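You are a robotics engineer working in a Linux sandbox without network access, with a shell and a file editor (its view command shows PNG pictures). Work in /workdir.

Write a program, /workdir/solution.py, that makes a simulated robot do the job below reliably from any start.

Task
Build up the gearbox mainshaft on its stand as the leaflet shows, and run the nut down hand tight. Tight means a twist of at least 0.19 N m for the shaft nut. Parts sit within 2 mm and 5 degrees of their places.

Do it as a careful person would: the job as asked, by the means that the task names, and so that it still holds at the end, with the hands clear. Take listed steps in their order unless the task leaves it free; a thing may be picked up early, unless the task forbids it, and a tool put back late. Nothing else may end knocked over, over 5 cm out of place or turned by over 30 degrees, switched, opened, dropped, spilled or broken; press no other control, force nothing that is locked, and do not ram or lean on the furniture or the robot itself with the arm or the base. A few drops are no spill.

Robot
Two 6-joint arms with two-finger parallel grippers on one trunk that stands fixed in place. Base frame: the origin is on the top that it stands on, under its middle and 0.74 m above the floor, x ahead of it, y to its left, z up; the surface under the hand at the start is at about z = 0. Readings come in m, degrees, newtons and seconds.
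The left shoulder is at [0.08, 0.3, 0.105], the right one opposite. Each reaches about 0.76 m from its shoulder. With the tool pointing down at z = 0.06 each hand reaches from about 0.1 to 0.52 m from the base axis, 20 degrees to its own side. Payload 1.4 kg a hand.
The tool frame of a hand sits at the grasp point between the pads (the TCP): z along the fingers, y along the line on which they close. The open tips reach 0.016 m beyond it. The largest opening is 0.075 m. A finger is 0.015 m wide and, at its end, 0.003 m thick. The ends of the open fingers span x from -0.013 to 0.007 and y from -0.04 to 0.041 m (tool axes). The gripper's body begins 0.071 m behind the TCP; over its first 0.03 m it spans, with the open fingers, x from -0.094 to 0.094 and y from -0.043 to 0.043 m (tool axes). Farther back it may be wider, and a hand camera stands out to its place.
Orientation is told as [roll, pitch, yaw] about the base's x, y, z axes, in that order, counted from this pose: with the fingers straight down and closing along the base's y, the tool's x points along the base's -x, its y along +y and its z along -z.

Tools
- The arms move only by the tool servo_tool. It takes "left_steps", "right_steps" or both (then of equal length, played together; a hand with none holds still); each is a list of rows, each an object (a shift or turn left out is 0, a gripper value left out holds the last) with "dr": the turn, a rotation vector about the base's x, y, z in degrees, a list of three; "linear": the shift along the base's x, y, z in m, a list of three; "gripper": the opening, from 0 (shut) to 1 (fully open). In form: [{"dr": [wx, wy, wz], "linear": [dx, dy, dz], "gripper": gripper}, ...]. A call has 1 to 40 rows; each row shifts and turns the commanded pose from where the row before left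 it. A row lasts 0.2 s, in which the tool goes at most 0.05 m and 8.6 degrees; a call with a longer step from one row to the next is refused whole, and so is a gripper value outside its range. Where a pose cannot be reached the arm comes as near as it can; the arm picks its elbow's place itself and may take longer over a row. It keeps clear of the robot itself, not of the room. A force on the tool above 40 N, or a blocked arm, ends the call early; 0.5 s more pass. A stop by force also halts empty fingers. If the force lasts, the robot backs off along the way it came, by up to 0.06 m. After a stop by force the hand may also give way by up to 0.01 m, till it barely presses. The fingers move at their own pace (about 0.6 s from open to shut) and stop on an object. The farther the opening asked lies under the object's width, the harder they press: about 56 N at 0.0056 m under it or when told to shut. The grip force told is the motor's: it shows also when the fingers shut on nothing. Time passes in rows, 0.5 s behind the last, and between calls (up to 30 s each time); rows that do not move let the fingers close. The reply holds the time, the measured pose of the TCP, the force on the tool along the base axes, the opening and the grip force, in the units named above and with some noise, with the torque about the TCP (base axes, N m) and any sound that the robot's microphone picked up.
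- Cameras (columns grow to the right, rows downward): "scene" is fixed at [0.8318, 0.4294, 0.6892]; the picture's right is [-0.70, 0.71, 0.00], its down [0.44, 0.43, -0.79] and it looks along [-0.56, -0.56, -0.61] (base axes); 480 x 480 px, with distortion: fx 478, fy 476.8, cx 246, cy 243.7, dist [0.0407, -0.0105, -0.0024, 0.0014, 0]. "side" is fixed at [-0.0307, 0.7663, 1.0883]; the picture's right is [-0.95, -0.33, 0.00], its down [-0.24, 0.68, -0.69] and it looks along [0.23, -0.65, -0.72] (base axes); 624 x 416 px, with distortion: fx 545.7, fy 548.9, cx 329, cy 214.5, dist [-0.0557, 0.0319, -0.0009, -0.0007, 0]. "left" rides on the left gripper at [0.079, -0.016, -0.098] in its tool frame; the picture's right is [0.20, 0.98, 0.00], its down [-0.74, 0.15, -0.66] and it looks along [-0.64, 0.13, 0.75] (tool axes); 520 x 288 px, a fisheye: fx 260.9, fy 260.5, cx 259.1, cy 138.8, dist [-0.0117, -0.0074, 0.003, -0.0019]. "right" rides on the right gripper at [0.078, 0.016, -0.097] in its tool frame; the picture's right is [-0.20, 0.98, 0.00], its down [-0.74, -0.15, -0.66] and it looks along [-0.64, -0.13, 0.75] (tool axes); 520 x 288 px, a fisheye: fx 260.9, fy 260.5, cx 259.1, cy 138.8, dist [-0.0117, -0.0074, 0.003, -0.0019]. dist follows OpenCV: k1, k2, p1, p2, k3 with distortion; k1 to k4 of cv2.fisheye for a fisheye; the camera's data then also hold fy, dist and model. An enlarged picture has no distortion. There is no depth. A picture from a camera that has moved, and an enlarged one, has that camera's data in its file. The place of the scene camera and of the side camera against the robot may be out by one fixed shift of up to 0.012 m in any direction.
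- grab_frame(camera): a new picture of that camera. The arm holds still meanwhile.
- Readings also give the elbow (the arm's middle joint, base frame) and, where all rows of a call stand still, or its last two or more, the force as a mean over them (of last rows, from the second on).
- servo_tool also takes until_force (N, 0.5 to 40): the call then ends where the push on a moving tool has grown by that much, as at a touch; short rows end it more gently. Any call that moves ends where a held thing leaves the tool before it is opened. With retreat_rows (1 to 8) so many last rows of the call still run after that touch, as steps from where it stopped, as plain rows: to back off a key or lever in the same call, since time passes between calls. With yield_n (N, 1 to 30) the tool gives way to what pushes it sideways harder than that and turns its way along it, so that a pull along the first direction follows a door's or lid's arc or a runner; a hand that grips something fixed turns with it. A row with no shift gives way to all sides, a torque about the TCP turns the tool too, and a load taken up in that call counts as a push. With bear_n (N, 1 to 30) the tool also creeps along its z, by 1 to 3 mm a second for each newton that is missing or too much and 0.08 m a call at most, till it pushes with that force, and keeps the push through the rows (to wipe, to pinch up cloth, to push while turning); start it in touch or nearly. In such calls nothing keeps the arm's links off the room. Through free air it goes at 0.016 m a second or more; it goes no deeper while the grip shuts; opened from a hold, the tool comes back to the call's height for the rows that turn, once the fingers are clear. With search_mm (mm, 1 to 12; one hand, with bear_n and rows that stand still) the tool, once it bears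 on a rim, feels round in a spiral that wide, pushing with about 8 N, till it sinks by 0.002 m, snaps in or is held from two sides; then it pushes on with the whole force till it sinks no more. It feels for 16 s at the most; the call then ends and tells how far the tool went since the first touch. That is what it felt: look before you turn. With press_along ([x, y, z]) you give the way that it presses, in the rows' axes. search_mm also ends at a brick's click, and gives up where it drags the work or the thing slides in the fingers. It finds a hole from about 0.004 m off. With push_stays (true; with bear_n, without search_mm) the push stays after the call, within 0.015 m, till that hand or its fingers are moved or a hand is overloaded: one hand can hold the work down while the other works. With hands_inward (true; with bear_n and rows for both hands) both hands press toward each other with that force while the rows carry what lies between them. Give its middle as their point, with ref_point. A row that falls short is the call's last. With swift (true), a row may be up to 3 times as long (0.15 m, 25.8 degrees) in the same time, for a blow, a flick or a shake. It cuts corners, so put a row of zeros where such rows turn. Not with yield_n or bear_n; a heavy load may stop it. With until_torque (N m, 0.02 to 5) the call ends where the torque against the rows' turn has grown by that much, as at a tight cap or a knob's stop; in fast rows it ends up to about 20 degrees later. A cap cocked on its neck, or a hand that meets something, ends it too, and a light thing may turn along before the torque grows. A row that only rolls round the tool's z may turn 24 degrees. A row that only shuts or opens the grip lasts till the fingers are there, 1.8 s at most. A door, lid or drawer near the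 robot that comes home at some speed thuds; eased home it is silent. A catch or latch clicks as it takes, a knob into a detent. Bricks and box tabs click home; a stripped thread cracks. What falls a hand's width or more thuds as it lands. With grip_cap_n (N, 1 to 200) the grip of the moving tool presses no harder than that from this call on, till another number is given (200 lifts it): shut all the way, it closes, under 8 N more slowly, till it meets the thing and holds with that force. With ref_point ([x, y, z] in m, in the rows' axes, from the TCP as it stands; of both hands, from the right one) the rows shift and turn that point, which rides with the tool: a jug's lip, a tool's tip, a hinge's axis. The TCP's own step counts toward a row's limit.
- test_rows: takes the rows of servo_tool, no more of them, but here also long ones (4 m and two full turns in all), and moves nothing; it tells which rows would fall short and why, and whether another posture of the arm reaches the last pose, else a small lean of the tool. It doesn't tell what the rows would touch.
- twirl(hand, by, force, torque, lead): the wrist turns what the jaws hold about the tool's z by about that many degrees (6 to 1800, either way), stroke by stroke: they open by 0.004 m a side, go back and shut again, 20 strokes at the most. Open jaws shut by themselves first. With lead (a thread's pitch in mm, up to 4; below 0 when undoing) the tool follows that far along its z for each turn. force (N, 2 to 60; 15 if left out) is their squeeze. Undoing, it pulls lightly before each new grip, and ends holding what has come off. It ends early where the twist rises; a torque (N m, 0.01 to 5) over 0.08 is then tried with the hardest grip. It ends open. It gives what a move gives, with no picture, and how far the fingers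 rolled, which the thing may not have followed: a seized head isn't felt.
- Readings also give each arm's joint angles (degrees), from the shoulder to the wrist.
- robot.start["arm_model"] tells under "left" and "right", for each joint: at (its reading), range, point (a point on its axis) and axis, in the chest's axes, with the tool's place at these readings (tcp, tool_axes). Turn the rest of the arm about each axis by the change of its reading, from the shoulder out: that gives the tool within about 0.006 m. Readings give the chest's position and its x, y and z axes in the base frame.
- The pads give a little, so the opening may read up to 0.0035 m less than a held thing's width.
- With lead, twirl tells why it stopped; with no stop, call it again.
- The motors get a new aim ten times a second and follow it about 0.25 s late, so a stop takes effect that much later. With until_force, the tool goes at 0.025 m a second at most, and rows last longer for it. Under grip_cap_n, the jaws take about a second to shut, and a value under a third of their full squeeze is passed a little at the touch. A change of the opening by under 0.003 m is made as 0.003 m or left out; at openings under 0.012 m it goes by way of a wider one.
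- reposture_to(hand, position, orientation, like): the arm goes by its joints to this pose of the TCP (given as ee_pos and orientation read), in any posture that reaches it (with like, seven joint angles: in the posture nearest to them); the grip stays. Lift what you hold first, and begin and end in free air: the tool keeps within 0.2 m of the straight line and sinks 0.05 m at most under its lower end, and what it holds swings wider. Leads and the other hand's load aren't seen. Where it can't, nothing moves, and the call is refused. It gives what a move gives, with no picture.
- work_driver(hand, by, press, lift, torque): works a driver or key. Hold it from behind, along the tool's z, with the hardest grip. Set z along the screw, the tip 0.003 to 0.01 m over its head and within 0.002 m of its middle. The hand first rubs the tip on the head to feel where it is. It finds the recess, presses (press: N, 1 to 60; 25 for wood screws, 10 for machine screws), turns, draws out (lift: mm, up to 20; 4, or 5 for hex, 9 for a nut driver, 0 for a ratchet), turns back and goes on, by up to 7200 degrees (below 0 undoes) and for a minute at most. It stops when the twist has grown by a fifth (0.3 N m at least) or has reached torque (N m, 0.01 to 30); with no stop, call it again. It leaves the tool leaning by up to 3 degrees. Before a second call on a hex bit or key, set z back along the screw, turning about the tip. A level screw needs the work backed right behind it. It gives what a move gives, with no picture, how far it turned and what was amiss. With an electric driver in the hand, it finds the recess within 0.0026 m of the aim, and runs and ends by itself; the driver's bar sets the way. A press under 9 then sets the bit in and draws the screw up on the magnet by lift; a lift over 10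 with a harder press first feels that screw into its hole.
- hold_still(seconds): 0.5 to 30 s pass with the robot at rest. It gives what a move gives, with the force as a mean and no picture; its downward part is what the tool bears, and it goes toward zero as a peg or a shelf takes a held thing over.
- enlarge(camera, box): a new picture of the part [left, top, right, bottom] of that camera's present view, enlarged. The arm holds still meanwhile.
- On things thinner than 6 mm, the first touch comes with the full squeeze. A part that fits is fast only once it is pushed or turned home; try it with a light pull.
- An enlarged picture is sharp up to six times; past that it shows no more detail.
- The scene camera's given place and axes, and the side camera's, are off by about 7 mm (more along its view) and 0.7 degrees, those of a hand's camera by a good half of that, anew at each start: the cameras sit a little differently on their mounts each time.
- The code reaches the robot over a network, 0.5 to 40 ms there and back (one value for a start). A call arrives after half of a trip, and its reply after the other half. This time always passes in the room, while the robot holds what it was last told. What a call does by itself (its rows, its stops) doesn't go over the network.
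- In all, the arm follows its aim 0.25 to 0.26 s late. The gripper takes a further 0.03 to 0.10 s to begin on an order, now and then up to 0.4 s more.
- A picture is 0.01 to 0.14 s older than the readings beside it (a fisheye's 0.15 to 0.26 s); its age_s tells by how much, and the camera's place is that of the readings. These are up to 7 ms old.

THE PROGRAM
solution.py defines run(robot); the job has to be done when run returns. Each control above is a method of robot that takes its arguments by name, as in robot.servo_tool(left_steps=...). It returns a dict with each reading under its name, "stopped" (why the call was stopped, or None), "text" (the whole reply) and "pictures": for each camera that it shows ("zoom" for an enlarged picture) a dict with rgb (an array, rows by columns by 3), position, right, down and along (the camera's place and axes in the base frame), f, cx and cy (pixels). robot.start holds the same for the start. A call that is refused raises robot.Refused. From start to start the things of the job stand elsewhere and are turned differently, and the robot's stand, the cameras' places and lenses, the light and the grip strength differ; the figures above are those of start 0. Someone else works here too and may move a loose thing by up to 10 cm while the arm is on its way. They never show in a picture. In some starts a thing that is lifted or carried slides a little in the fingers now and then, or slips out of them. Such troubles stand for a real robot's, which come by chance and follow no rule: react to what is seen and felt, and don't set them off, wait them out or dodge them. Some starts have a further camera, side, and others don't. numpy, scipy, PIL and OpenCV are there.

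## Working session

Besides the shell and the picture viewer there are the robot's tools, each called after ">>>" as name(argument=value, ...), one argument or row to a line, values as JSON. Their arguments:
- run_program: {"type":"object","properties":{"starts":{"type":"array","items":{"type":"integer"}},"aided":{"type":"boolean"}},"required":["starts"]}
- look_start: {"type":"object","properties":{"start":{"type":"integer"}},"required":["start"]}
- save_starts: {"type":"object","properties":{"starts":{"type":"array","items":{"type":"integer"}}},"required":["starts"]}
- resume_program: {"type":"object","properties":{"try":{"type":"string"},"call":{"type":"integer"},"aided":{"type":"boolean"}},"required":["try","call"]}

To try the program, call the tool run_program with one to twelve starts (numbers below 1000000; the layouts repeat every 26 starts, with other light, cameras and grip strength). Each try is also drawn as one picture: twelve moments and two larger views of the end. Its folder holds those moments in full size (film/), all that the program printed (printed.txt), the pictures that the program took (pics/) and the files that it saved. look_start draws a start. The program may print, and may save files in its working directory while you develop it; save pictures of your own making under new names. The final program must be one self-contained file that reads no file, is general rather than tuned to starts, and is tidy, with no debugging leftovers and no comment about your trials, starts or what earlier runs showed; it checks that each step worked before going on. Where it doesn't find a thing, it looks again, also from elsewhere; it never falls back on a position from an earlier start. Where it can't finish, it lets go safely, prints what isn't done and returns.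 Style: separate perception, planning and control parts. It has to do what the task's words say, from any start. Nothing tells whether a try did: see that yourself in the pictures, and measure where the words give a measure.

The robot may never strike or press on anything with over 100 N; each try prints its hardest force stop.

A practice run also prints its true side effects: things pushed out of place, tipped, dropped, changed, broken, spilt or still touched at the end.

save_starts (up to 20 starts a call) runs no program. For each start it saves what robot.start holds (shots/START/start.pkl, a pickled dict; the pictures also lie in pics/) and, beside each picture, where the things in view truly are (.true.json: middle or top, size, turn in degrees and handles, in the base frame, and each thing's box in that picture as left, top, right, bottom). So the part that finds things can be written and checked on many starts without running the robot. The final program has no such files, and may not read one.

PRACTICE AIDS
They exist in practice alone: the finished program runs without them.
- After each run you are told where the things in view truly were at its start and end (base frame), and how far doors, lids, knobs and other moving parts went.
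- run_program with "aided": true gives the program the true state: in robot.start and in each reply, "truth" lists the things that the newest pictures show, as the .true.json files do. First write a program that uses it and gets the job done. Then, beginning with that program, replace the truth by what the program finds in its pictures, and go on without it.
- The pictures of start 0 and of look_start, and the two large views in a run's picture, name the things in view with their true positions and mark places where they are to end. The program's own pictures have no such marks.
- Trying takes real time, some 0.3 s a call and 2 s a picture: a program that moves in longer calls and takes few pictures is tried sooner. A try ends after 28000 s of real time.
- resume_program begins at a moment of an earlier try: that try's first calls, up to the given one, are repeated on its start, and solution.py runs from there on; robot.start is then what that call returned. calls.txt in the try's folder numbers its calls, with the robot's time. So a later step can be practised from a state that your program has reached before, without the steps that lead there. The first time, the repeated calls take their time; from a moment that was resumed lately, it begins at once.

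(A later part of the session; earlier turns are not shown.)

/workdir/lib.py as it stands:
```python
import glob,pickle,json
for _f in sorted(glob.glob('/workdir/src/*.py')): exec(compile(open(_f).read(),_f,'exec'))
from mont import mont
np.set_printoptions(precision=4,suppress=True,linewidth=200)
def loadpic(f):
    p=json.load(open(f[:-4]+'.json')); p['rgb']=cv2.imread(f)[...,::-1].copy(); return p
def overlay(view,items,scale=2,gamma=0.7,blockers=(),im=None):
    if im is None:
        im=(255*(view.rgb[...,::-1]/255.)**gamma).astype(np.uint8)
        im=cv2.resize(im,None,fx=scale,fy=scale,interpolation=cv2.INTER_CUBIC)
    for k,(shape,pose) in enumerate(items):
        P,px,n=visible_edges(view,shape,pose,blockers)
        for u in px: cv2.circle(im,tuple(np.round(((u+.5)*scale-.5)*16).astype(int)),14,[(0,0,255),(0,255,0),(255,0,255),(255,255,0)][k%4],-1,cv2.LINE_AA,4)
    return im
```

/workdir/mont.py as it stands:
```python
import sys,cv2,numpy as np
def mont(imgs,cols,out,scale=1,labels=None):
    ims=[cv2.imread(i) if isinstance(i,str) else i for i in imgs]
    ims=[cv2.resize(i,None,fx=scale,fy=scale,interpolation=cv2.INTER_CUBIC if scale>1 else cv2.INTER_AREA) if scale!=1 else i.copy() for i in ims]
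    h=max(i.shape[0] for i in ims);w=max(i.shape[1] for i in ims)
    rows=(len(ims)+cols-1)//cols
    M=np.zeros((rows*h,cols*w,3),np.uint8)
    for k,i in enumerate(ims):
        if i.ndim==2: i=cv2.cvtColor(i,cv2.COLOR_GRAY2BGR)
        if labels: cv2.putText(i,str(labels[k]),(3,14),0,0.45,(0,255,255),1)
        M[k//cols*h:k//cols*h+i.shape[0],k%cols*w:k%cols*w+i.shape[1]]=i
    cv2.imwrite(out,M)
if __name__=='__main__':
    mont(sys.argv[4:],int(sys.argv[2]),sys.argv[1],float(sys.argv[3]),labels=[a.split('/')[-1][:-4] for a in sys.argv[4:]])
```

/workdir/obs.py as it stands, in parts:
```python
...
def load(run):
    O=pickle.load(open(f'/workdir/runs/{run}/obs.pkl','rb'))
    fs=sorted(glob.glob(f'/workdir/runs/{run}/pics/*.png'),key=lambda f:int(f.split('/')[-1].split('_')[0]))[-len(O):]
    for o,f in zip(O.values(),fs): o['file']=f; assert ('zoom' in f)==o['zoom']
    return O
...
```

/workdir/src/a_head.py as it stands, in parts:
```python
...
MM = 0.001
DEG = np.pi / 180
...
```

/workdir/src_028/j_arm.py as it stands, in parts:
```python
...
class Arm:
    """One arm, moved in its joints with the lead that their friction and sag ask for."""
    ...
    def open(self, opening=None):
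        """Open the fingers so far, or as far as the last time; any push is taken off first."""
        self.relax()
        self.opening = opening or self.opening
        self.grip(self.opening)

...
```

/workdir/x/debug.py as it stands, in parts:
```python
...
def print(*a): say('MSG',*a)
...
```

```bash
cd /workdir && for sn in "147 450" "150 519" "154 737"; do set -- $sn; echo == $1; awk -v n=$2 '{k=substr($2,2)+0; if (k>n-48 && k<=n+22) print}' runs/030_start$1/trace.txt | cut -c1-190; done
```

```text
== 147
  476s #405 held 0.59 [ 1.3  0.1 10.3] lean 32.9 roll -0.1 yaw 77.8 change [ 0.   0.1 -0.6] 0.3 deg w50.2
  486s #417 settle False n=10 [7.3 1.5 4.1] mm [ 0.2 -1.2  0.1] deg
  489s #420 relax n=1 F[0.1 1.3 5.3] T[-0.12, -0.04, -0.03] w50.3
  490s #421 grip 64.7 F[ 3.3 -0.1  3.5] T[0.12, -0.06, -0.05] w64.3
  493s #424 loose_part lower synchro ring 0.54 [339.8 331.6   1.2] off [ 0.5 -0.   1.2] tilt 0.3
  493s #424 fetching [339.8 331.6   0. ] left facing=6.4 lean=20.0 cost=2.0 opening=64.7 (array([0.1, 0. , 0. ]), np.float64(-1.2490457723982538))
  496s #425 grip 64.7 F[ 0.5 -0.4 -2.6] T[0.03, -0.06, -0.02] w64.3
  497s #429 loose_part lower synchro ring 0.59 [341.5 331.9   0.6] off [1.7 0.3 0.6] tilt 0.1
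  500s #432 loose_part lower synchro ring 0.53 [341.6 332.    0.6] off [0.2 0.1 0.6] tilt 0.1
  504s #437 settle True n=5 [0.2 0.4 1.3] mm [-0.1  0.5 -0.1] deg
  513s #449 settle False n=10 [62.3  5.8 18.1] mm [  1.3 -14.6   0.1] deg
  514s #450 grip 0.0 F[-3.2 -0.4  0.1] T[0.05, 0.05, -0.03] w0.0
  514s #450 MSG the fingers did not close on the lower synchro ring; trying again
  514s #450 >recover lower synchro ring
  516s #451 grip 64.7 F[-2.5  0.4 -0.7] T[-0.01, 0.08, -0.01] w64.9
  517s #453 withdraw n=2
  517s #453 fetching [341.6 332.    0. ] left facing=36.5 lean=20.0 cost=2.1 opening=64.7 (array([0.1, 0. , 0. ]), np.float64(-1.279339532317029))
  519s #454 grip 64.7 F[ 0.   0.6 -1.4] T[0.01, -0.07, -0.05] w64.9
  522s #458 loose_part lower synchro ring 0.60 [341.4 330.8   0.1] off [-0.2 -1.2  0.1] tilt 0.0
  524s #461 loose_part lower synchro ring 0.54 [342.2 330.8   0. ] off [ 0.8 -0.   0. ] tilt 0.2
  525s #462 settle True n=1 [-0.2  0.  -1.6] mm [ 0.2 -0.5 -0.2] deg
== 150
  552s #473 askew_part lower synchro ring 0.49 [282.2 -11.8   8.4] off [ 0.8 -0.4 -0.2] axis [ -6.7 -17.   98.3] low -0.0
  557s #479 settle True n=6 [ 0.7 -0.9  1.3] mm [ 0.7 -0.2 -0.4] deg
  565s #489 settle True n=8 [-0.5 -0.8 -0.2] mm [0. 0. 0.] deg
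  566s #490 grip 0.0 F[ 2.9  2.9 -0.3] T[-0.03, 0.05, 0.05] w50.2
  568s #492 >put_down [150.   0.   0.] facing 73 lean 4 -> 4
  572s #495 held 0.60 [ 1.  -0.  12.8] lean 4.8 roll -0.0 yaw 178.4 change [ 1.1 -0.   0.3] 0.4 deg w50.2
  576s #498 settle True n=1 [-0.3 -0.6  0.5] mm [-0.1 -0.1 -0.2] deg
  579s #501 relax n=1 F[-0.3 -0.9  0.6] T[0.04, -0.04, 0.0] w50.2
  580s #502 grip 64.7 F[ 0.3 -1.   0.3] T[-0.01, -0.01, 0.01] w65.3
  583s #505 loose_part lower synchro ring 0.55 [148.7  -1.3   0.3] off [-1.2 -1.2  0.3] tilt 0.1
  583s #505 fetching [148.7  -1.3   0. ] right facing=73.5 lean=25.0 cost=0.0 opening=64.7 
  584s #506 grip 64.7 F[ 1.1 -0.5 -1.3] T[0.06, -0.01, 0.02] w65.3
  586s #510 loose_part lower synchro ring 0.57 [149.3  -0.4  -0. ] off [ 0.5  0.9 -0. ] tilt 0.1
  588s #513 loose_part lower synchro ring 0.50 [149.5   0.4   0.3] off [0.2 0.8 0.3] tilt 0.2
  589s #514 settle True n=1 [-0.3 -0.4 -0.4] mm [-0.1  0.  -0.3] deg
  592s #518 settle True n=2 [0.2 0.7 0.2] mm [ 0.  -0.1 -0.1] deg
  594s #519 grip 0.0 F[ 0.1 -0.5  2.5] T[-0.08, 0.02, -0.03] w0.0
  594s #519 MSG the fingers did not close on the lower synchro ring; trying again
  594s #519 >recover lower synchro ring
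  595s #520 grip 64.7 F[-0.1  0.1  2.7] T[-0.05, 0.0, -0.05] w65.0
  596s #522 withdraw n=2
  596s #522 fetching [149.5   0.4   0. ] right facing=38.4 lean=25.0 cost=0.1 opening=64.7 
  598s #523 grip 64.7 F[ 1.2  1.1 -1.8] T[0.05, -0.04, 0.0] w65.0
  600s #527 loose_part lower synchro ring 0.57 [155.9  28.2  -0.1] off [ 6.4 27.9 -0.1] tilt 0.1
  603s #530 loose_part lower synchro ring 0.53 [156.9  28.5  -0.5] off [ 1.   0.2 -0.5] tilt 0.1
  608s #536 settle True n=6 [-0.2  0.2 -0.2] mm [-0.5 -0.1  0. ] deg
  610s #539 settle True n=1 [-0.4 -0.5  0.1] mm [-0.1 -0.2 -0. ] deg
  612s #540 grip 0.0 F[-0.8 -0.6  5.6] T[-0.01, 0.02, -0.05] w50.2
== 154
  729s #691 settle True n=5 [-0.6  0.2  0.2] mm [0.  0.  0.2] deg
  731s #692 grip 0.0 F[1.2 1.7 0.3] T[-0.04, -0.03, 0.03] w50.2
  733s #695 held 0.55 [ 5.4  0.  17.8] lean 25.2 roll -0.3 yaw 77.2 change [1.2 0.  0.3] 0.5 deg w50.2
  736s #696 SOUND ['heard: thud']
  736s #696 DROP upper synchro ring [269.1 -78.5 179.4]
  736s #696 MSG injected drop; trying again
  736s #696 >recover upper synchro ring
  737s #697 grip 64.7 F[1.3 1.5 1.8] T[-0.01, 0.04, 0.09] w65.3
  740s #699 visit right True [ 160.  -126.8  110. ]
  740s #704 note upper synchro ring[282.3 -34.4   0. ] tilt 0 0.54
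  740s #704 fetching [282.3 -34.4   0. ] right facing=0.1 lean=25.0 cost=0.2 opening=64.7 
  757s #705 grip 64.7 F[ 0.   0.  -0.6] T[0.07, 0.01, -0.06] w65.3
  763s #709 loose_part upper synchro ring 0.00 [282.3 -34.4   0. ] off [0. 0. 0.] tilt 0.0
  763s #709 MSG the upper synchro ring is not where it was; trying again
  763s #709 >recover upper synchro ring
  764s #710 grip 64.7 F[-1.1  0.7  1.9] T[-0.1, 0.09, 0.05] w65.3
  765s #712 withdraw n=2
  769s #714 visit right True [112.1  -4.6 150. ]
  769s #718 note upper synchro ring[281.6 -34.5   0. ] tilt 0 0.53
  769s #718 fetching [281.6 -34.5   0. ] right facing=0.1 lean=20.0 cost=1.1 opening=64.7 
  782s #719 grip 64.7 F[-0.5 -3.4 -2.2] T[0.08, -0.01, -0.06] w65.3
  786s #723 loose_part upper synchro ring 0.00 [281.6 -34.5   0. ] off [ 0. -0.  0.] tilt 0.0
  786s #723 MSG the upper synchro ring is not where it was; trying again
  786s #723 >recover upper synchro ring
  787s #724 grip 64.7 F[0.3 2.7 1. ] T[-0.06, 0.04, 0.02] w65.3
  788s #726 withdraw n=2
  792s #728 visit right True [112.1  -4.6 150. ]
  792s #732 note upper synchro ring[281.4 -34.2   0. ] tilt 0 0.53
  792s #732 fetching [281.4 -34.2   0. ] right facing=0.2 lean=35.0 cost=1.4 opening=64.7 
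  805s #733 grip 64.7 F[-0.9 -2.7 -1.8] T[0.03, -0.07, -0.07] w65.3
  809s #737 loose_part upper synchro ring 0.16 [281.3 -33.2   0.1] off [-0.   1.   0.1] tilt 0.6
  809s #737 MSG the upper synchro ring is not where it was; trying again
  809s #737 >recover upper synchro ring
  810s #738 grip 64.7 F[0.5 3.5 0.2] T[-0.07, 0.07, 0.04] w65.3
  811s #740 withdraw n=2
  815s #742 visit right True [112.1  -4.6 150. ]
  815s #746 note upper synchro ring[282.2 -33.7   0. ] tilt 0 0.53
  815s #746 fetching [282.2 -33.7   0. ] right facing=-29.8 lean=25.0 cost=1.5 opening=64.7 
  827s #747 grip 64.7 F[-0.4 -3.1 -0.9] T[0.05, -0.02, -0.06] w65.3
  831s #751 loose_part upper synchro ring 0.52 [281.9 -33.6   0.8] off [-0.3  0.1  0.8] tilt 3.1
  834s #754 loose_part upper synchro ring 0.52 [281.9 -32.5   1.1] off [0.1 1.  1.1] tilt 3.2
  835s #755 settle True n=1 [-1.  -0.2 -0.3] mm [0.2 0.1 0.3] deg
```

```bash
cd /workdir && cat > t55.py <<'E'
from lib import *
np.set_printoptions(precision=1,suppress=True,linewidth=200)
L=pickle.load(open('runs/030_start147/log.pkl','rb'))
for e in L:
    if 404<=e['n']<=418 or 432<=e['n']<=450: print(e['n'],e['by'],'q',e['q']/DEG,'lead',(e['aim']-e['q'])/DEG,'sag',e['sag']/DEG,'p',e['p']/MM,'F',e['w'][:3],e['stop'])
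E
python3 t55.py; python3 mont.py v/a.png 4 0.8 runs/030_start154/o0709.jpg runs/030_start154/o0737.jpg runs/030_start154/o0751.jpg runs/030_start150/o0513.jpg
```

```text
404 travel q [ -4.4 -18.7 142.4  23.5  94.2   3.4] lead [-0.3 -1.3  0.8 -1.6 -0.8 -0.7] sag [-0.2 -0.  -0.5 -0.  -0.1 -0.1] p [324.5 329.5  44.1] F [ 2.3 -0.9  0. ] None
407 glide q [ -4.1 -15.9 146.9  15.   94.4   3.3] lead [ 0.1  1.   1.4 -1.7  0.5  0.3] sag [-0.1 -0.1 -0.5 -0.1  0.  -0. ] p [328.7 330.1  20.9] F [-1.6  0.3  5.2] None
408 settle q [ -3.9 -15.8 147.4  13.5  94.6   3.5] lead [ 0.1  1.6  1.8 -1.2  0.2  0.1] sag [-0.1 -0.1 -0.2 -0.2  0.  -0. ] p [331.5 330.5  20.3] F [-3.7 -0.9  9.8] None
409 settle q [ -4.2 -15.8 147.7  13.   94.5   3.4] lead [ 0.5  2.2  2.2 -0.6  0.3  0.8] sag [-0.1 -0.1 -0.  -0.1  0.  -0. ] p [331.9 330.6  19.7] F [-4.8 -0.7 13.3] None
410 settle q [ -3.8 -15.7 148.1  11.5  94.9   3.9] lead [ 0.3  2.5  2.6  0.9 -0.1  0.6] sag [-0.1 -0.1  0.2 -0.1  0.  -0. ] p [335.  330.8  19.7] F [-4.2  0.2 15.1] None
411 settle q [ -3.9 -15.6 148.3  10.7  94.9   3.9] lead [ 0.4  3.   2.3  3.4 -0.   0.5] sag [-0.1 -0.1  0.4 -0.1  0.  -0.1] p [336.2 330.9  19.2] F [-2.7  0.7 13.8] None
412 settle q [ -3.9 -15.4 148.3  10.6  94.8   3.9] lead [0.6 3.2 2.3 5.9 0.  0.5] sag [-0.1 -0.1  0.4 -0.1  0.  -0.1] p [336.3 330.8  18.4] F [-2.3  0.9 15. ] None
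413 settle q [ -3.9 -15.2 148.2  11.1  94.8   3.8] lead [ 0.8  2.9  2.4  8.   0.1 -0.8] sag [-0.1  0.5  0.4 -0.1  0.  -0.1] p [334.8 330.5  17. ] F [-0.7  1.6 12. ] None
414 settle q [ -3.8 -15.  148.   11.4  94.8   3.7] lead [ 0.9  2.8  2.6  9.7  0.1 -0.9] sag [-0.1  0.5  0.4  1.6  0.  -0.1] p [334.5 330.5  16.9] F [-1.8  1.4 14.5] None
415 settle q [ -3.7 -15.  148.   11.6  94.8   3.7] lead [ 0.9  2.8  2.7 11.6  0.1 -1. ] sag [-0.1  0.5  0.4  3.2  0.  -0.1] p [334.2 330.1  16.9] F [ 0.2  1.  11.6] None
416 settle q [ -3.8 -15.1 147.9  11.8  94.6   3.6] lead [ 1.   2.9  2.8 13.4  0.3 -1. ] sag [-0.1  0.5  0.4  3.2  0.  -0.1] p [334.2 329.6  17.2] F [ 1.5  2.2 10.6] None
417 settle q [ -4.3 -14.9 147.4  12.8  94.5   3.4] lead [-0.1  2.6  3.2 14.3  0.4 -0.8] sag [-0.1  0.5  0.4  5.2  0.  -0.1] p [332.7 330.9  17.4] F [ 1.6 -1.8 13.3] None
433 settle q [ -4.4  -4.8 131.7  33.2  94.4   3.2] lead [ 0.2  1.1  0.5 -2.2  0.6  0.7] sag [ 0.   0.1  0.1  2.4  0.  -0.1] p [328.5 330.8  25.4] F [-1.2  0.   2.2] None
434 settle q [ -4.3  -4.9 131.7  31.4  94.3   3.6] lead [ 0.  -1.   0.4 -1.5  0.7  0.6] sag [ 0.   0.1  0.1  1.7  0.  -0.1] p [336.  331.3  26.5] F [3.6 0.  0.4] None
435 settle q [ -4.4  -5.1 131.8  32.7  94.4   3.4] lead [ 0.2 -1.2  0.4  2.3  0.6 -0.8] sag [ 0.   0.1  0.1  1.5  0.  -0.1] p [330.7 330.8  25.9] F [ 2.9 -0.4 -0.3] None
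436 settle q [ -4.6  -4.6 131.8  33.1  94.2   3.1] lead [ 0.3  0.9 -1.7  1.9  0.8 -0.7] sag [ 0.   0.1  0.1  1.1  0.  -0.1] p [328.5 331.   24.2] F [-4.   0.4 -0.8] None
437 settle q [ -4.4  -4.3 130.3  33.5  94.4   3.4] lead [ 0.2  0.7 -1.3  1.5  0.7  0.6] sag [ 0.   0.1  0.1  1.1  0.  -0.1] p [335.1 331.6  29.3] F [-2.  -0.8 -0.4] None
439 glide q [ -4.4  -3.2 132.6  31.2  94.4   3.3] lead [ 0.2  1.4  0.6 -2.1  0.6  0.3] sag [ 0.  -0.   0.1  1.1  0.  -0.1] p [329.2 331.2  15.6] F [-1.  -0.3  7.4] None
440 settle q [ -4.4  -3.1 132.6  31.2  94.3   3.3] lead [ 0.2  1.3  0.6 -3.9  0.7  0.5] sag [ 0.   0.1 -0.3  0.7  0.  -0.1] p [329.3 331.2  15.4] F [-3.3 -0.3  8.5] None
441 settle q [ -4.3  -3.1 132.6  31.1  94.4   3.3] lead [ 0.2  1.3  0.6 -5.8  0.6  0.6] sag [ 0.   0.1 -0.3  0.7  0.  -0.1] p [329.7 330.9  15.4] F [-5.  -0.8 12.3] None
442 settle q [ -4.2  -3.2 132.6  31.   94.5   3.3] lead [ 0.   1.4  0.6 -7.7  0.5  0.6] sag [ 0.   0.1 -0.3  0.7  0.  -0.1] p [330.  330.7  15.4] F [-4.4  0.4 10.5] None
443 settle q [ -4.2  -3.1 132.5  31.1  94.5   3.4] lead [ 0.   1.3  0.7 -9.5  0.5  0.6] sag [ 0.   0.1 -0.3  0.7  0.  -0.1] p [330.  330.8  15.5] F [-5.3  1.4 12.9] None
444 settle q [ -4.4  -3.1 132.6  30.9  94.4   3.3] lead [  0.2   1.3   0.6 -11.2   0.6   0.7] sag [ 0.   0.1 -0.3  0.7  0.  -0.1] p [330.6 330.8  15.5] F [-7.1 -0.4 14.7] None
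445 settle q [ -4.4  -3.2 132.6  30.8  94.4   3.4] lead [  0.2   1.3   0.6 -12.9   0.6   0.6] sag [ 0.   0.1 -0.3  0.7  0.  -0.1] p [330.9 331.   15.6] F [-7.1 -0.3 15.2] None
446 settle q [ -4.3  -3.2 132.6  30.7  94.5   3.4] lead [  0.    1.4   0.6 -14.5   0.5   0.6] sag [ 0.   0.1 -0.3  0.7  0.  -0.1] p [331.  331.1  15.4] F [-8.   0.3 15. ] None
447 settle q [ -4.6  -3.4 132.9  30.4  94.4   3.2] lead [  0.3   1.6   0.3 -15.9   0.6   0.8] sag [ 0.   0.1 -0.3  0.7  0.  -0.1] p [330.8 331.6  15. ] F [-9.8 -1.  16.9] None
448 settle q [ -4.3  -3.3 132.8  30.4  94.5   3.2] lead [  0.3   1.8  -1.9 -16.7   0.5   0.8] sag [ 0.   0.1 -0.3 -2.9  0.  -0.1] p [331.3 331.3  15.3] F [-15.8   0.2  13.6] None
449 settle q [ -4.3  -2.2 131.6  14.9  94.4   3.5] lead [ 0.3  1.1 -1.4 -2.1  0.6  0.7] sag [ 0.   0.1 -0.3 -2.9  0.  -0.1] p [399.1 337.3  34.5] F [-2.8 -0.8 -1.3] None
450 w q [ -4.3  -2.1 131.5  14.2  94.4   3.5] lead [ 0.4  1.  -1.3 -1.4  0.6  0.7] sag [ 0.   0.1 -0.2 -2.1  0.  -0.1] p [402.5 337.6  35.7] F [-3.2 -0.4  0.1] None
```

View /workdir/v/a.png

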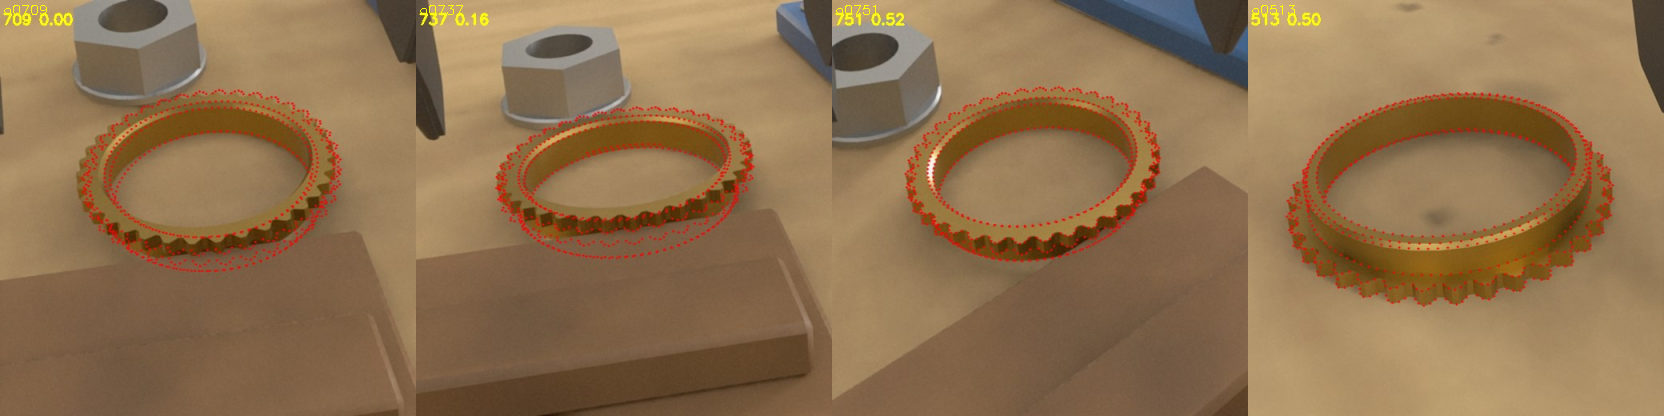

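```bash
cd /workdir && cat > t56.py <<'E'
from lib import *
np.set_printoptions(precision=2,suppress=True,linewidth=200)
A=[];S=[];big=[]
for f in sorted(glob.glob('runs/028*/log.pkl')+glob.glob('runs/030*/log.pkl')):
    L=pickle.load(open(f,'rb'))
    for e in L:
        S.append(e['sag']-Arm.SAG)
        if e['by']=='settle':
            r=abs(e['aim']-e['q']-e['sag'])/Arm.PLAY; A.append(r)
            if r.max()>2.6: big.append((f[5:17],e['n'],e['part'],round(r.max(),1),int(r.argmax()),round(e['p'][2]*1000)))
A=np.array(A);S=np.array(S)/DEG
print(len(A)); print(np.percentile(A,[50,90,99,99.7,100],axis=0)); print(np.percentile(S,[0,.3,1,50,99,99.7,100],axis=0))
import itertools
for k,g in itertools.groupby(big,key=lambda b:(b[0],b[2],b[1]//40)):
    g=list(g); print(k[:2],[(b[1],b[3],b[4],b[5]) for b in (g[0],g[-1])],len(g))
E
python3 t56.py; cat src/d_view.py | sed -n 120,199p
```

```text
4414
[[ 0.85  1.16  0.86  0.94  0.68  0.84]
 [ 1.64  1.71  1.33  1.31  1.05  1.21]
 [ 2.66  2.45  1.85  2.74  1.52  1.77]
 [ 3.29  3.17  2.12  4.99  1.75  2.11]
 [ 4.05  4.97  2.58 12.96  2.01  2.67]]
[[-2.39 -2.47 -5.26 -3.06 -1.69 -1.91]
 [-2.08 -1.64 -4.93 -2.54 -1.5  -1.76]
 [-1.95 -1.43 -4.41 -1.92 -1.45 -1.39]
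 [-0.03 -0.07 -0.   -0.27 -0.03 -0.02]
 [ 0.9   2.28  2.37  3.15  1.9   1.17]
 [ 0.94  2.5   2.71  3.39  2.06  1.43]
 [ 1.63  2.65  3.07  6.78  2.1   2.48]]
('028_start101', 'large needle bearing') [(214, np.float64(2.9), 3, 137), (223, np.float64(3.1), 3, 135)] 9
('028_start85/', None) [(462, np.float64(2.6), 0, 34), (462, np.float64(2.6), 0, 34)] 1
('028_start85/', None) [(736, np.float64(2.7), 0, 34), (736, np.float64(2.7), 0, 34)] 1
('028_start88/', 'large gear') [(265, np.float64(2.6), 1, 180), (266, np.float64(3.0), 1, 182)] 2
('028_start88/', 'shaft nut') [(770, np.float64(2.7), 1, 186), (777, np.float64(2.8), 0, 187)] 2
('028_start89/', 'large gear') [(256, np.float64(2.8), 1, 179), (256, np.float64(2.8), 1, 179)] 1
('028_start92/', None) [(735, np.float64(3.4), 0, 35), (735, np.float64(3.4), 0, 35)] 1
('028_start92/', 'ball bearing') [(750, np.float64(3.2), 0, 180), (751, np.float64(2.6), 0, 180)] 2
('028_start92/', 'shaft nut') [(825, np.float64(3.3), 0, 187), (825, np.float64(3.3), 0, 187)] 1
('028_start96/', None) [(295, np.float64(3.9), 0, 44), (297, np.float64(2.9), 0, 43)] 3
('028_start96/', 'synchro hub') [(383, np.float64(3.1), 0, 181), (383, np.float64(3.1), 0, 181)] 1
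('028_start96/', None) [(501, np.float64(2.9), 0, 45), (505, np.float64(2.7), 0, 33)] 3
('028_start96/', 'upper synchro ring') [(516, np.float64(3.3), 0, 182), (517, np.float64(2.7), 0, 182)] 2
('028_start96/', 'small needle bearing') [(567, np.float64(2.6), 0, 190), (567, np.float64(2.6), 0, 190)] 1
('028_start96/', None) [(621, np.float64(3.0), 0, 47), (621, np.float64(3.0), 0, 47)] 1
('028_start96/', 'small gear') [(638, np.float64(4.0), 0, 190), (639, np.float64(3.5), 0, 191)] 2
('028_start96/', 'small gear') [(640, np.float64(2.8), 0, 191), (640, np.float64(2.8), 0, 191)] 1
('028_start96/', 'spacer') [(697, np.float64(3.3), 0, 182), (698, np.float64(2.9), 0, 182)] 2
('028_start96/', None) [(738, np.float64(3.4), 0, 34), (739, np.float64(2.8), 0, 34)] 2
('028_start96/', 'ball bearing') [(754, np.float64(3.9), 0, 183), (757, np.float64(2.8), 0, 181)] 3
('028_start96/', None) [(835, np.float64(3.2), 0, 38), (836, np.float64(2.6), 0, 36)] 2
('028_start96/', None) [(870, np.float64(2.8), 0, 184), (871, np.float64(2.8), 0, 182)] 2
('028_start96/', None) [(906, np.float64(3.1), 0, 182), (906, np.float64(3.1), 0, 182)] 1
('030_start130', 'thrust washer') [(156, np.float64(2.8), 3, 18), (158, np.float64(4.1), 3, 17)] 3
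('030_start133', 'thrust washer') [(146, np.float64(2.7), 1, 17), (149, np.float64(3.5), 3, 16)] 4
('030_start133', 'large gear') [(408, np.float64(3.4), 1, 177), (409, np.float64(2.9), 1, 186)] 2
('030_start133', None) [(1064, np.float64(2.6), 1, 184), (1064, np.float64(2.6), 1, 184)] 1
('030_start134', 'large needle bearing') [(242, np.float64(3.2), 3, 138), (248, np.float64(4.1), 3, 139)] 7
('030_start134', 'selector sleeve') [(571, np.float64(2.7), 1, 125), (571, np.float64(2.7), 1, 125)] 1
('030_start134', None) [(1273, np.float64(2.7), 0, 181), (1273, np.float64(2.7), 0, 181)] 1
('030_start134', None) [(1396, np.float64(2.7), 0, 176), (1396, np.float64(2.7), 0, 176)] 1
('030_start135', None) [(386, np.float64(3.5), 0, 49), (387, np.float64(3.2), 0, 48)] 2
('030_start135', None) [(446, np.float64(3.3), 0, 43), (446, np.float64(3.3), 0, 43)] 1
('030_start135', None) [(487, np.float64(2.6), 1, 38), (488, np.float64(2.9), 1, 38)] 2
('030_start135', None) [(586, np.float64(2.6), 0, 36), (586, np.float64(2.6), 0, 36)] 1
('030_start135', 'synchro hub') [(605, np.float64(4.1), 0, 183), (606, np.float64(2.7), 0, 180)] 2
('030_start135', None) [(712, np.float64(2.7), 0, 42), (714, np.float64(2.7), 0, 45)] 3
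('030_start135', 'upper synchro ring') [(761, np.float64(2.7), 0, 183), (761, np.float64(2.7), 0, 183)] 1
('030_start135', None) [(795, np.float64(3.1), 0, 45), (799, np.float64(2.7), 0, 25)] 3
('030_start139', 'large needle bearing') [(308, np.float64(3.1), 3, 25), (309, np.float64(3.7), 3, 25)] 2
('030_start147', 'large gear') [(324, np.float64(3.1), 0, 182), (325, np.float64(3.0), 0, 183)] 2
('030_start147', 'lower synchro ring') [(410, np.float64(2.7), 1, 20), (417, np.float64(7.2), 3, 17)] 8
('030_start147', None) [(433, np.float64(3.6), 3, 25), (433, np.float64(3.6), 3, 25)] 1
('030_start147', None) [(440, np.float64(3.6), 3, 15), (448, np.float64(10.8), 3, 15)] 9
('030_start147', None) [(1616, np.float64(2.7), 0, 176), (1616, np.float64(2.7), 0, 176)] 1
('030_start154', None) [(564, np.float64(3.0), 1, 23), (572, np.float64(3.8), 1, 20)] 9
('030_start154', 'selector sleeve') [(636, np.float64(2.8), 1, 177), (638, np.float64(2.7), 1, 187)] 3
            pull = jacobian.T @ (share * miss).sum(1) / (2.5 * width) ** 2
            step += np.linalg.solve(information + trust, pull - trust @ (known + step))
        pose = pose.moved(step)
        fit = Fit(pose, information, float(match.max(1).mean()), len(points))
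    return fit


def coarse_places(view, shape, pose, reach, blockers=(), keep=3):
    """Slide a model over the picture by up to reach pixels; the best places with their scores."""
    points, pixels, normals = visible_edges(view, shape, pose, blockers)
    if len(points) < 12:
        return []
    some = np.linspace(0, len(points) - 1, min(len(points), 160)).astype(int)
    blur = 1.0 if reach <= 16 else 1.6 if reach <= 32 else 2.5
    steps = np.arange(-int(reach / blur / 1.3), int(reach / blur / 1.3) + 1) * blur * 1.3
    grid = np.stack(np.meshgrid(steps, steps), -1).reshape(-1, 2)
    c = view.contrast(pixels[some, None] + grid, normals[some, None].astype(np.float32), blur)
    scores = (c / (c + 4)).mean(0).reshape(len(steps), -1).astype(np.float32)
    peaks = np.flatnonzero(scores >= cv2.dilate(scores, np.ones((3, 3), np.uint8)))
    middle = points.mean(0)
    sideways = np.linalg.svd(middle[None])[2][1:]
    moves = (view.pixels(middle + 1e-4 * sideways) - view.pixels(middle)) / 1e-4
    found = []
    for k in peaks[np.argsort(-scores.ravel()[peaks])[:keep]]:
        tilt = turn(swing(unit(middle), unit(middle + grid[k] @ np.linalg.inv(moves) @ sideways)))
        found.append((float(scores.ravel()[k]), Pose(R=tilt) @ pose))
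    return found


def edge_sum(view, shape, pose, blockers=(), blur=1.3):
    """How much contrast there is along a model's edges, just where they are."""
    _, pixels, normals = visible_edges(view, shape, pose, blockers)
    c = view.contrast(pixels[None], normals[None], blur) if len(pixels) else np.zeros(1)
    return (c / (c + 4)).sum() / (len(pixels) + 20)


def best_spin(view, shape, pose, blockers=(), steps=12):
    """The pose turned about its z to where its straight edges match best."""
    turned = (pose.spun(a) for a in np.arange(steps) * 2 * np.pi / steps / shape.symmetry)
    return max(turned, key=lambda pose: edge_sum(view, shape.straight, pose, blockers))


def locate(view, shape, prior, covariance, blockers=(), spin_known=True):
    """Find a thing near its expected pose (camera axes): first coarsely in a reduced picture, then finely."""
    middle = prior(UP * shape.height / 2)
    distance = np.linalg.norm(middle)
    along = unit(middle) @ covariance[:3, :3] @ unit(middle)
    across = np.linalg.eigvalsh(covariance[:3, :3] - np.outer(unit(middle), unit(middle) @ covariance[:3, :3]).T)[-1]
    size = min(max(shape.radius, 0.4 * shape.height) or 0.04, max(0.034, 5 * np.sqrt(across)))
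    small = view.reduced(view.focal[0] * size / distance / 42)
    reach = min(3 * np.sqrt(across) / distance * small.focal[0] + 2, 70)
    count = int(min(2.5 * np.sqrt(along) / distance, 0.15) / 0.035 + 0.5)
    turns = [0.0] if spin_known or not shape.hulls else np.arange(-0.5, 0.5, 1 / 12) * 2 * np.pi / shape.symmetry
    coarse = shape if spin_known or shape.hulls else shape.smooth
    places = [place for k in range(-count, count + 1) for a in turns
              for place in coarse_places(small, coarse, prior.shifted(middle * 0.035 * k).spun(a), reach, blockers)]
    if not spin_known:
        covariance = covariance + np.outer(np.r_[0, 0, 0, prior.axis], np.r_[0, 0, 0, prior.axis]) * (10 * DEG) ** 2

    def expected(pose):
        return prior if spin_known else prior.spun((prior.inv @ pose).yaw)

    def merit(fit):
        miss = fit.pose.minus(expected(fit.pose))
        return fit.score - 0.004 * miss @ np.linalg.solve(covariance, miss)

    def pulled(picture, model, pose, reaches):
        return refine(picture, model, pose, expected(pose), covariance, blockers, reaches)

    starts = [prior] + [pose for _, pose in sorted(places, key=lambda place: -place[0])[:5]]
    fits = [pulled(small, coarse, pose, (4, 3, 2)) for pose in starts]
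    finals, tried = [Fit(prior, np.zeros((6, 6)), 0.0, 0)], []
    for fit in sorted(fits, key=merit, reverse=True):
        if len(tried) < 3 and all(np.linalg.norm(fit.pose.minus(other)[:3]) > 0.7 * MM for other in tried):
            tried.append(fit.pose)
            pose = fit.pose
            if coarse is not shape and shape.symmetry:
                pose = best_spin(view, shape, pulled(view, coarse, pose, (6, 4)).pose, blockers)
            finals.append(pulled(view, shape, pose, (6, 4, 3, 2)))
    return max(finals, key=merit)
```

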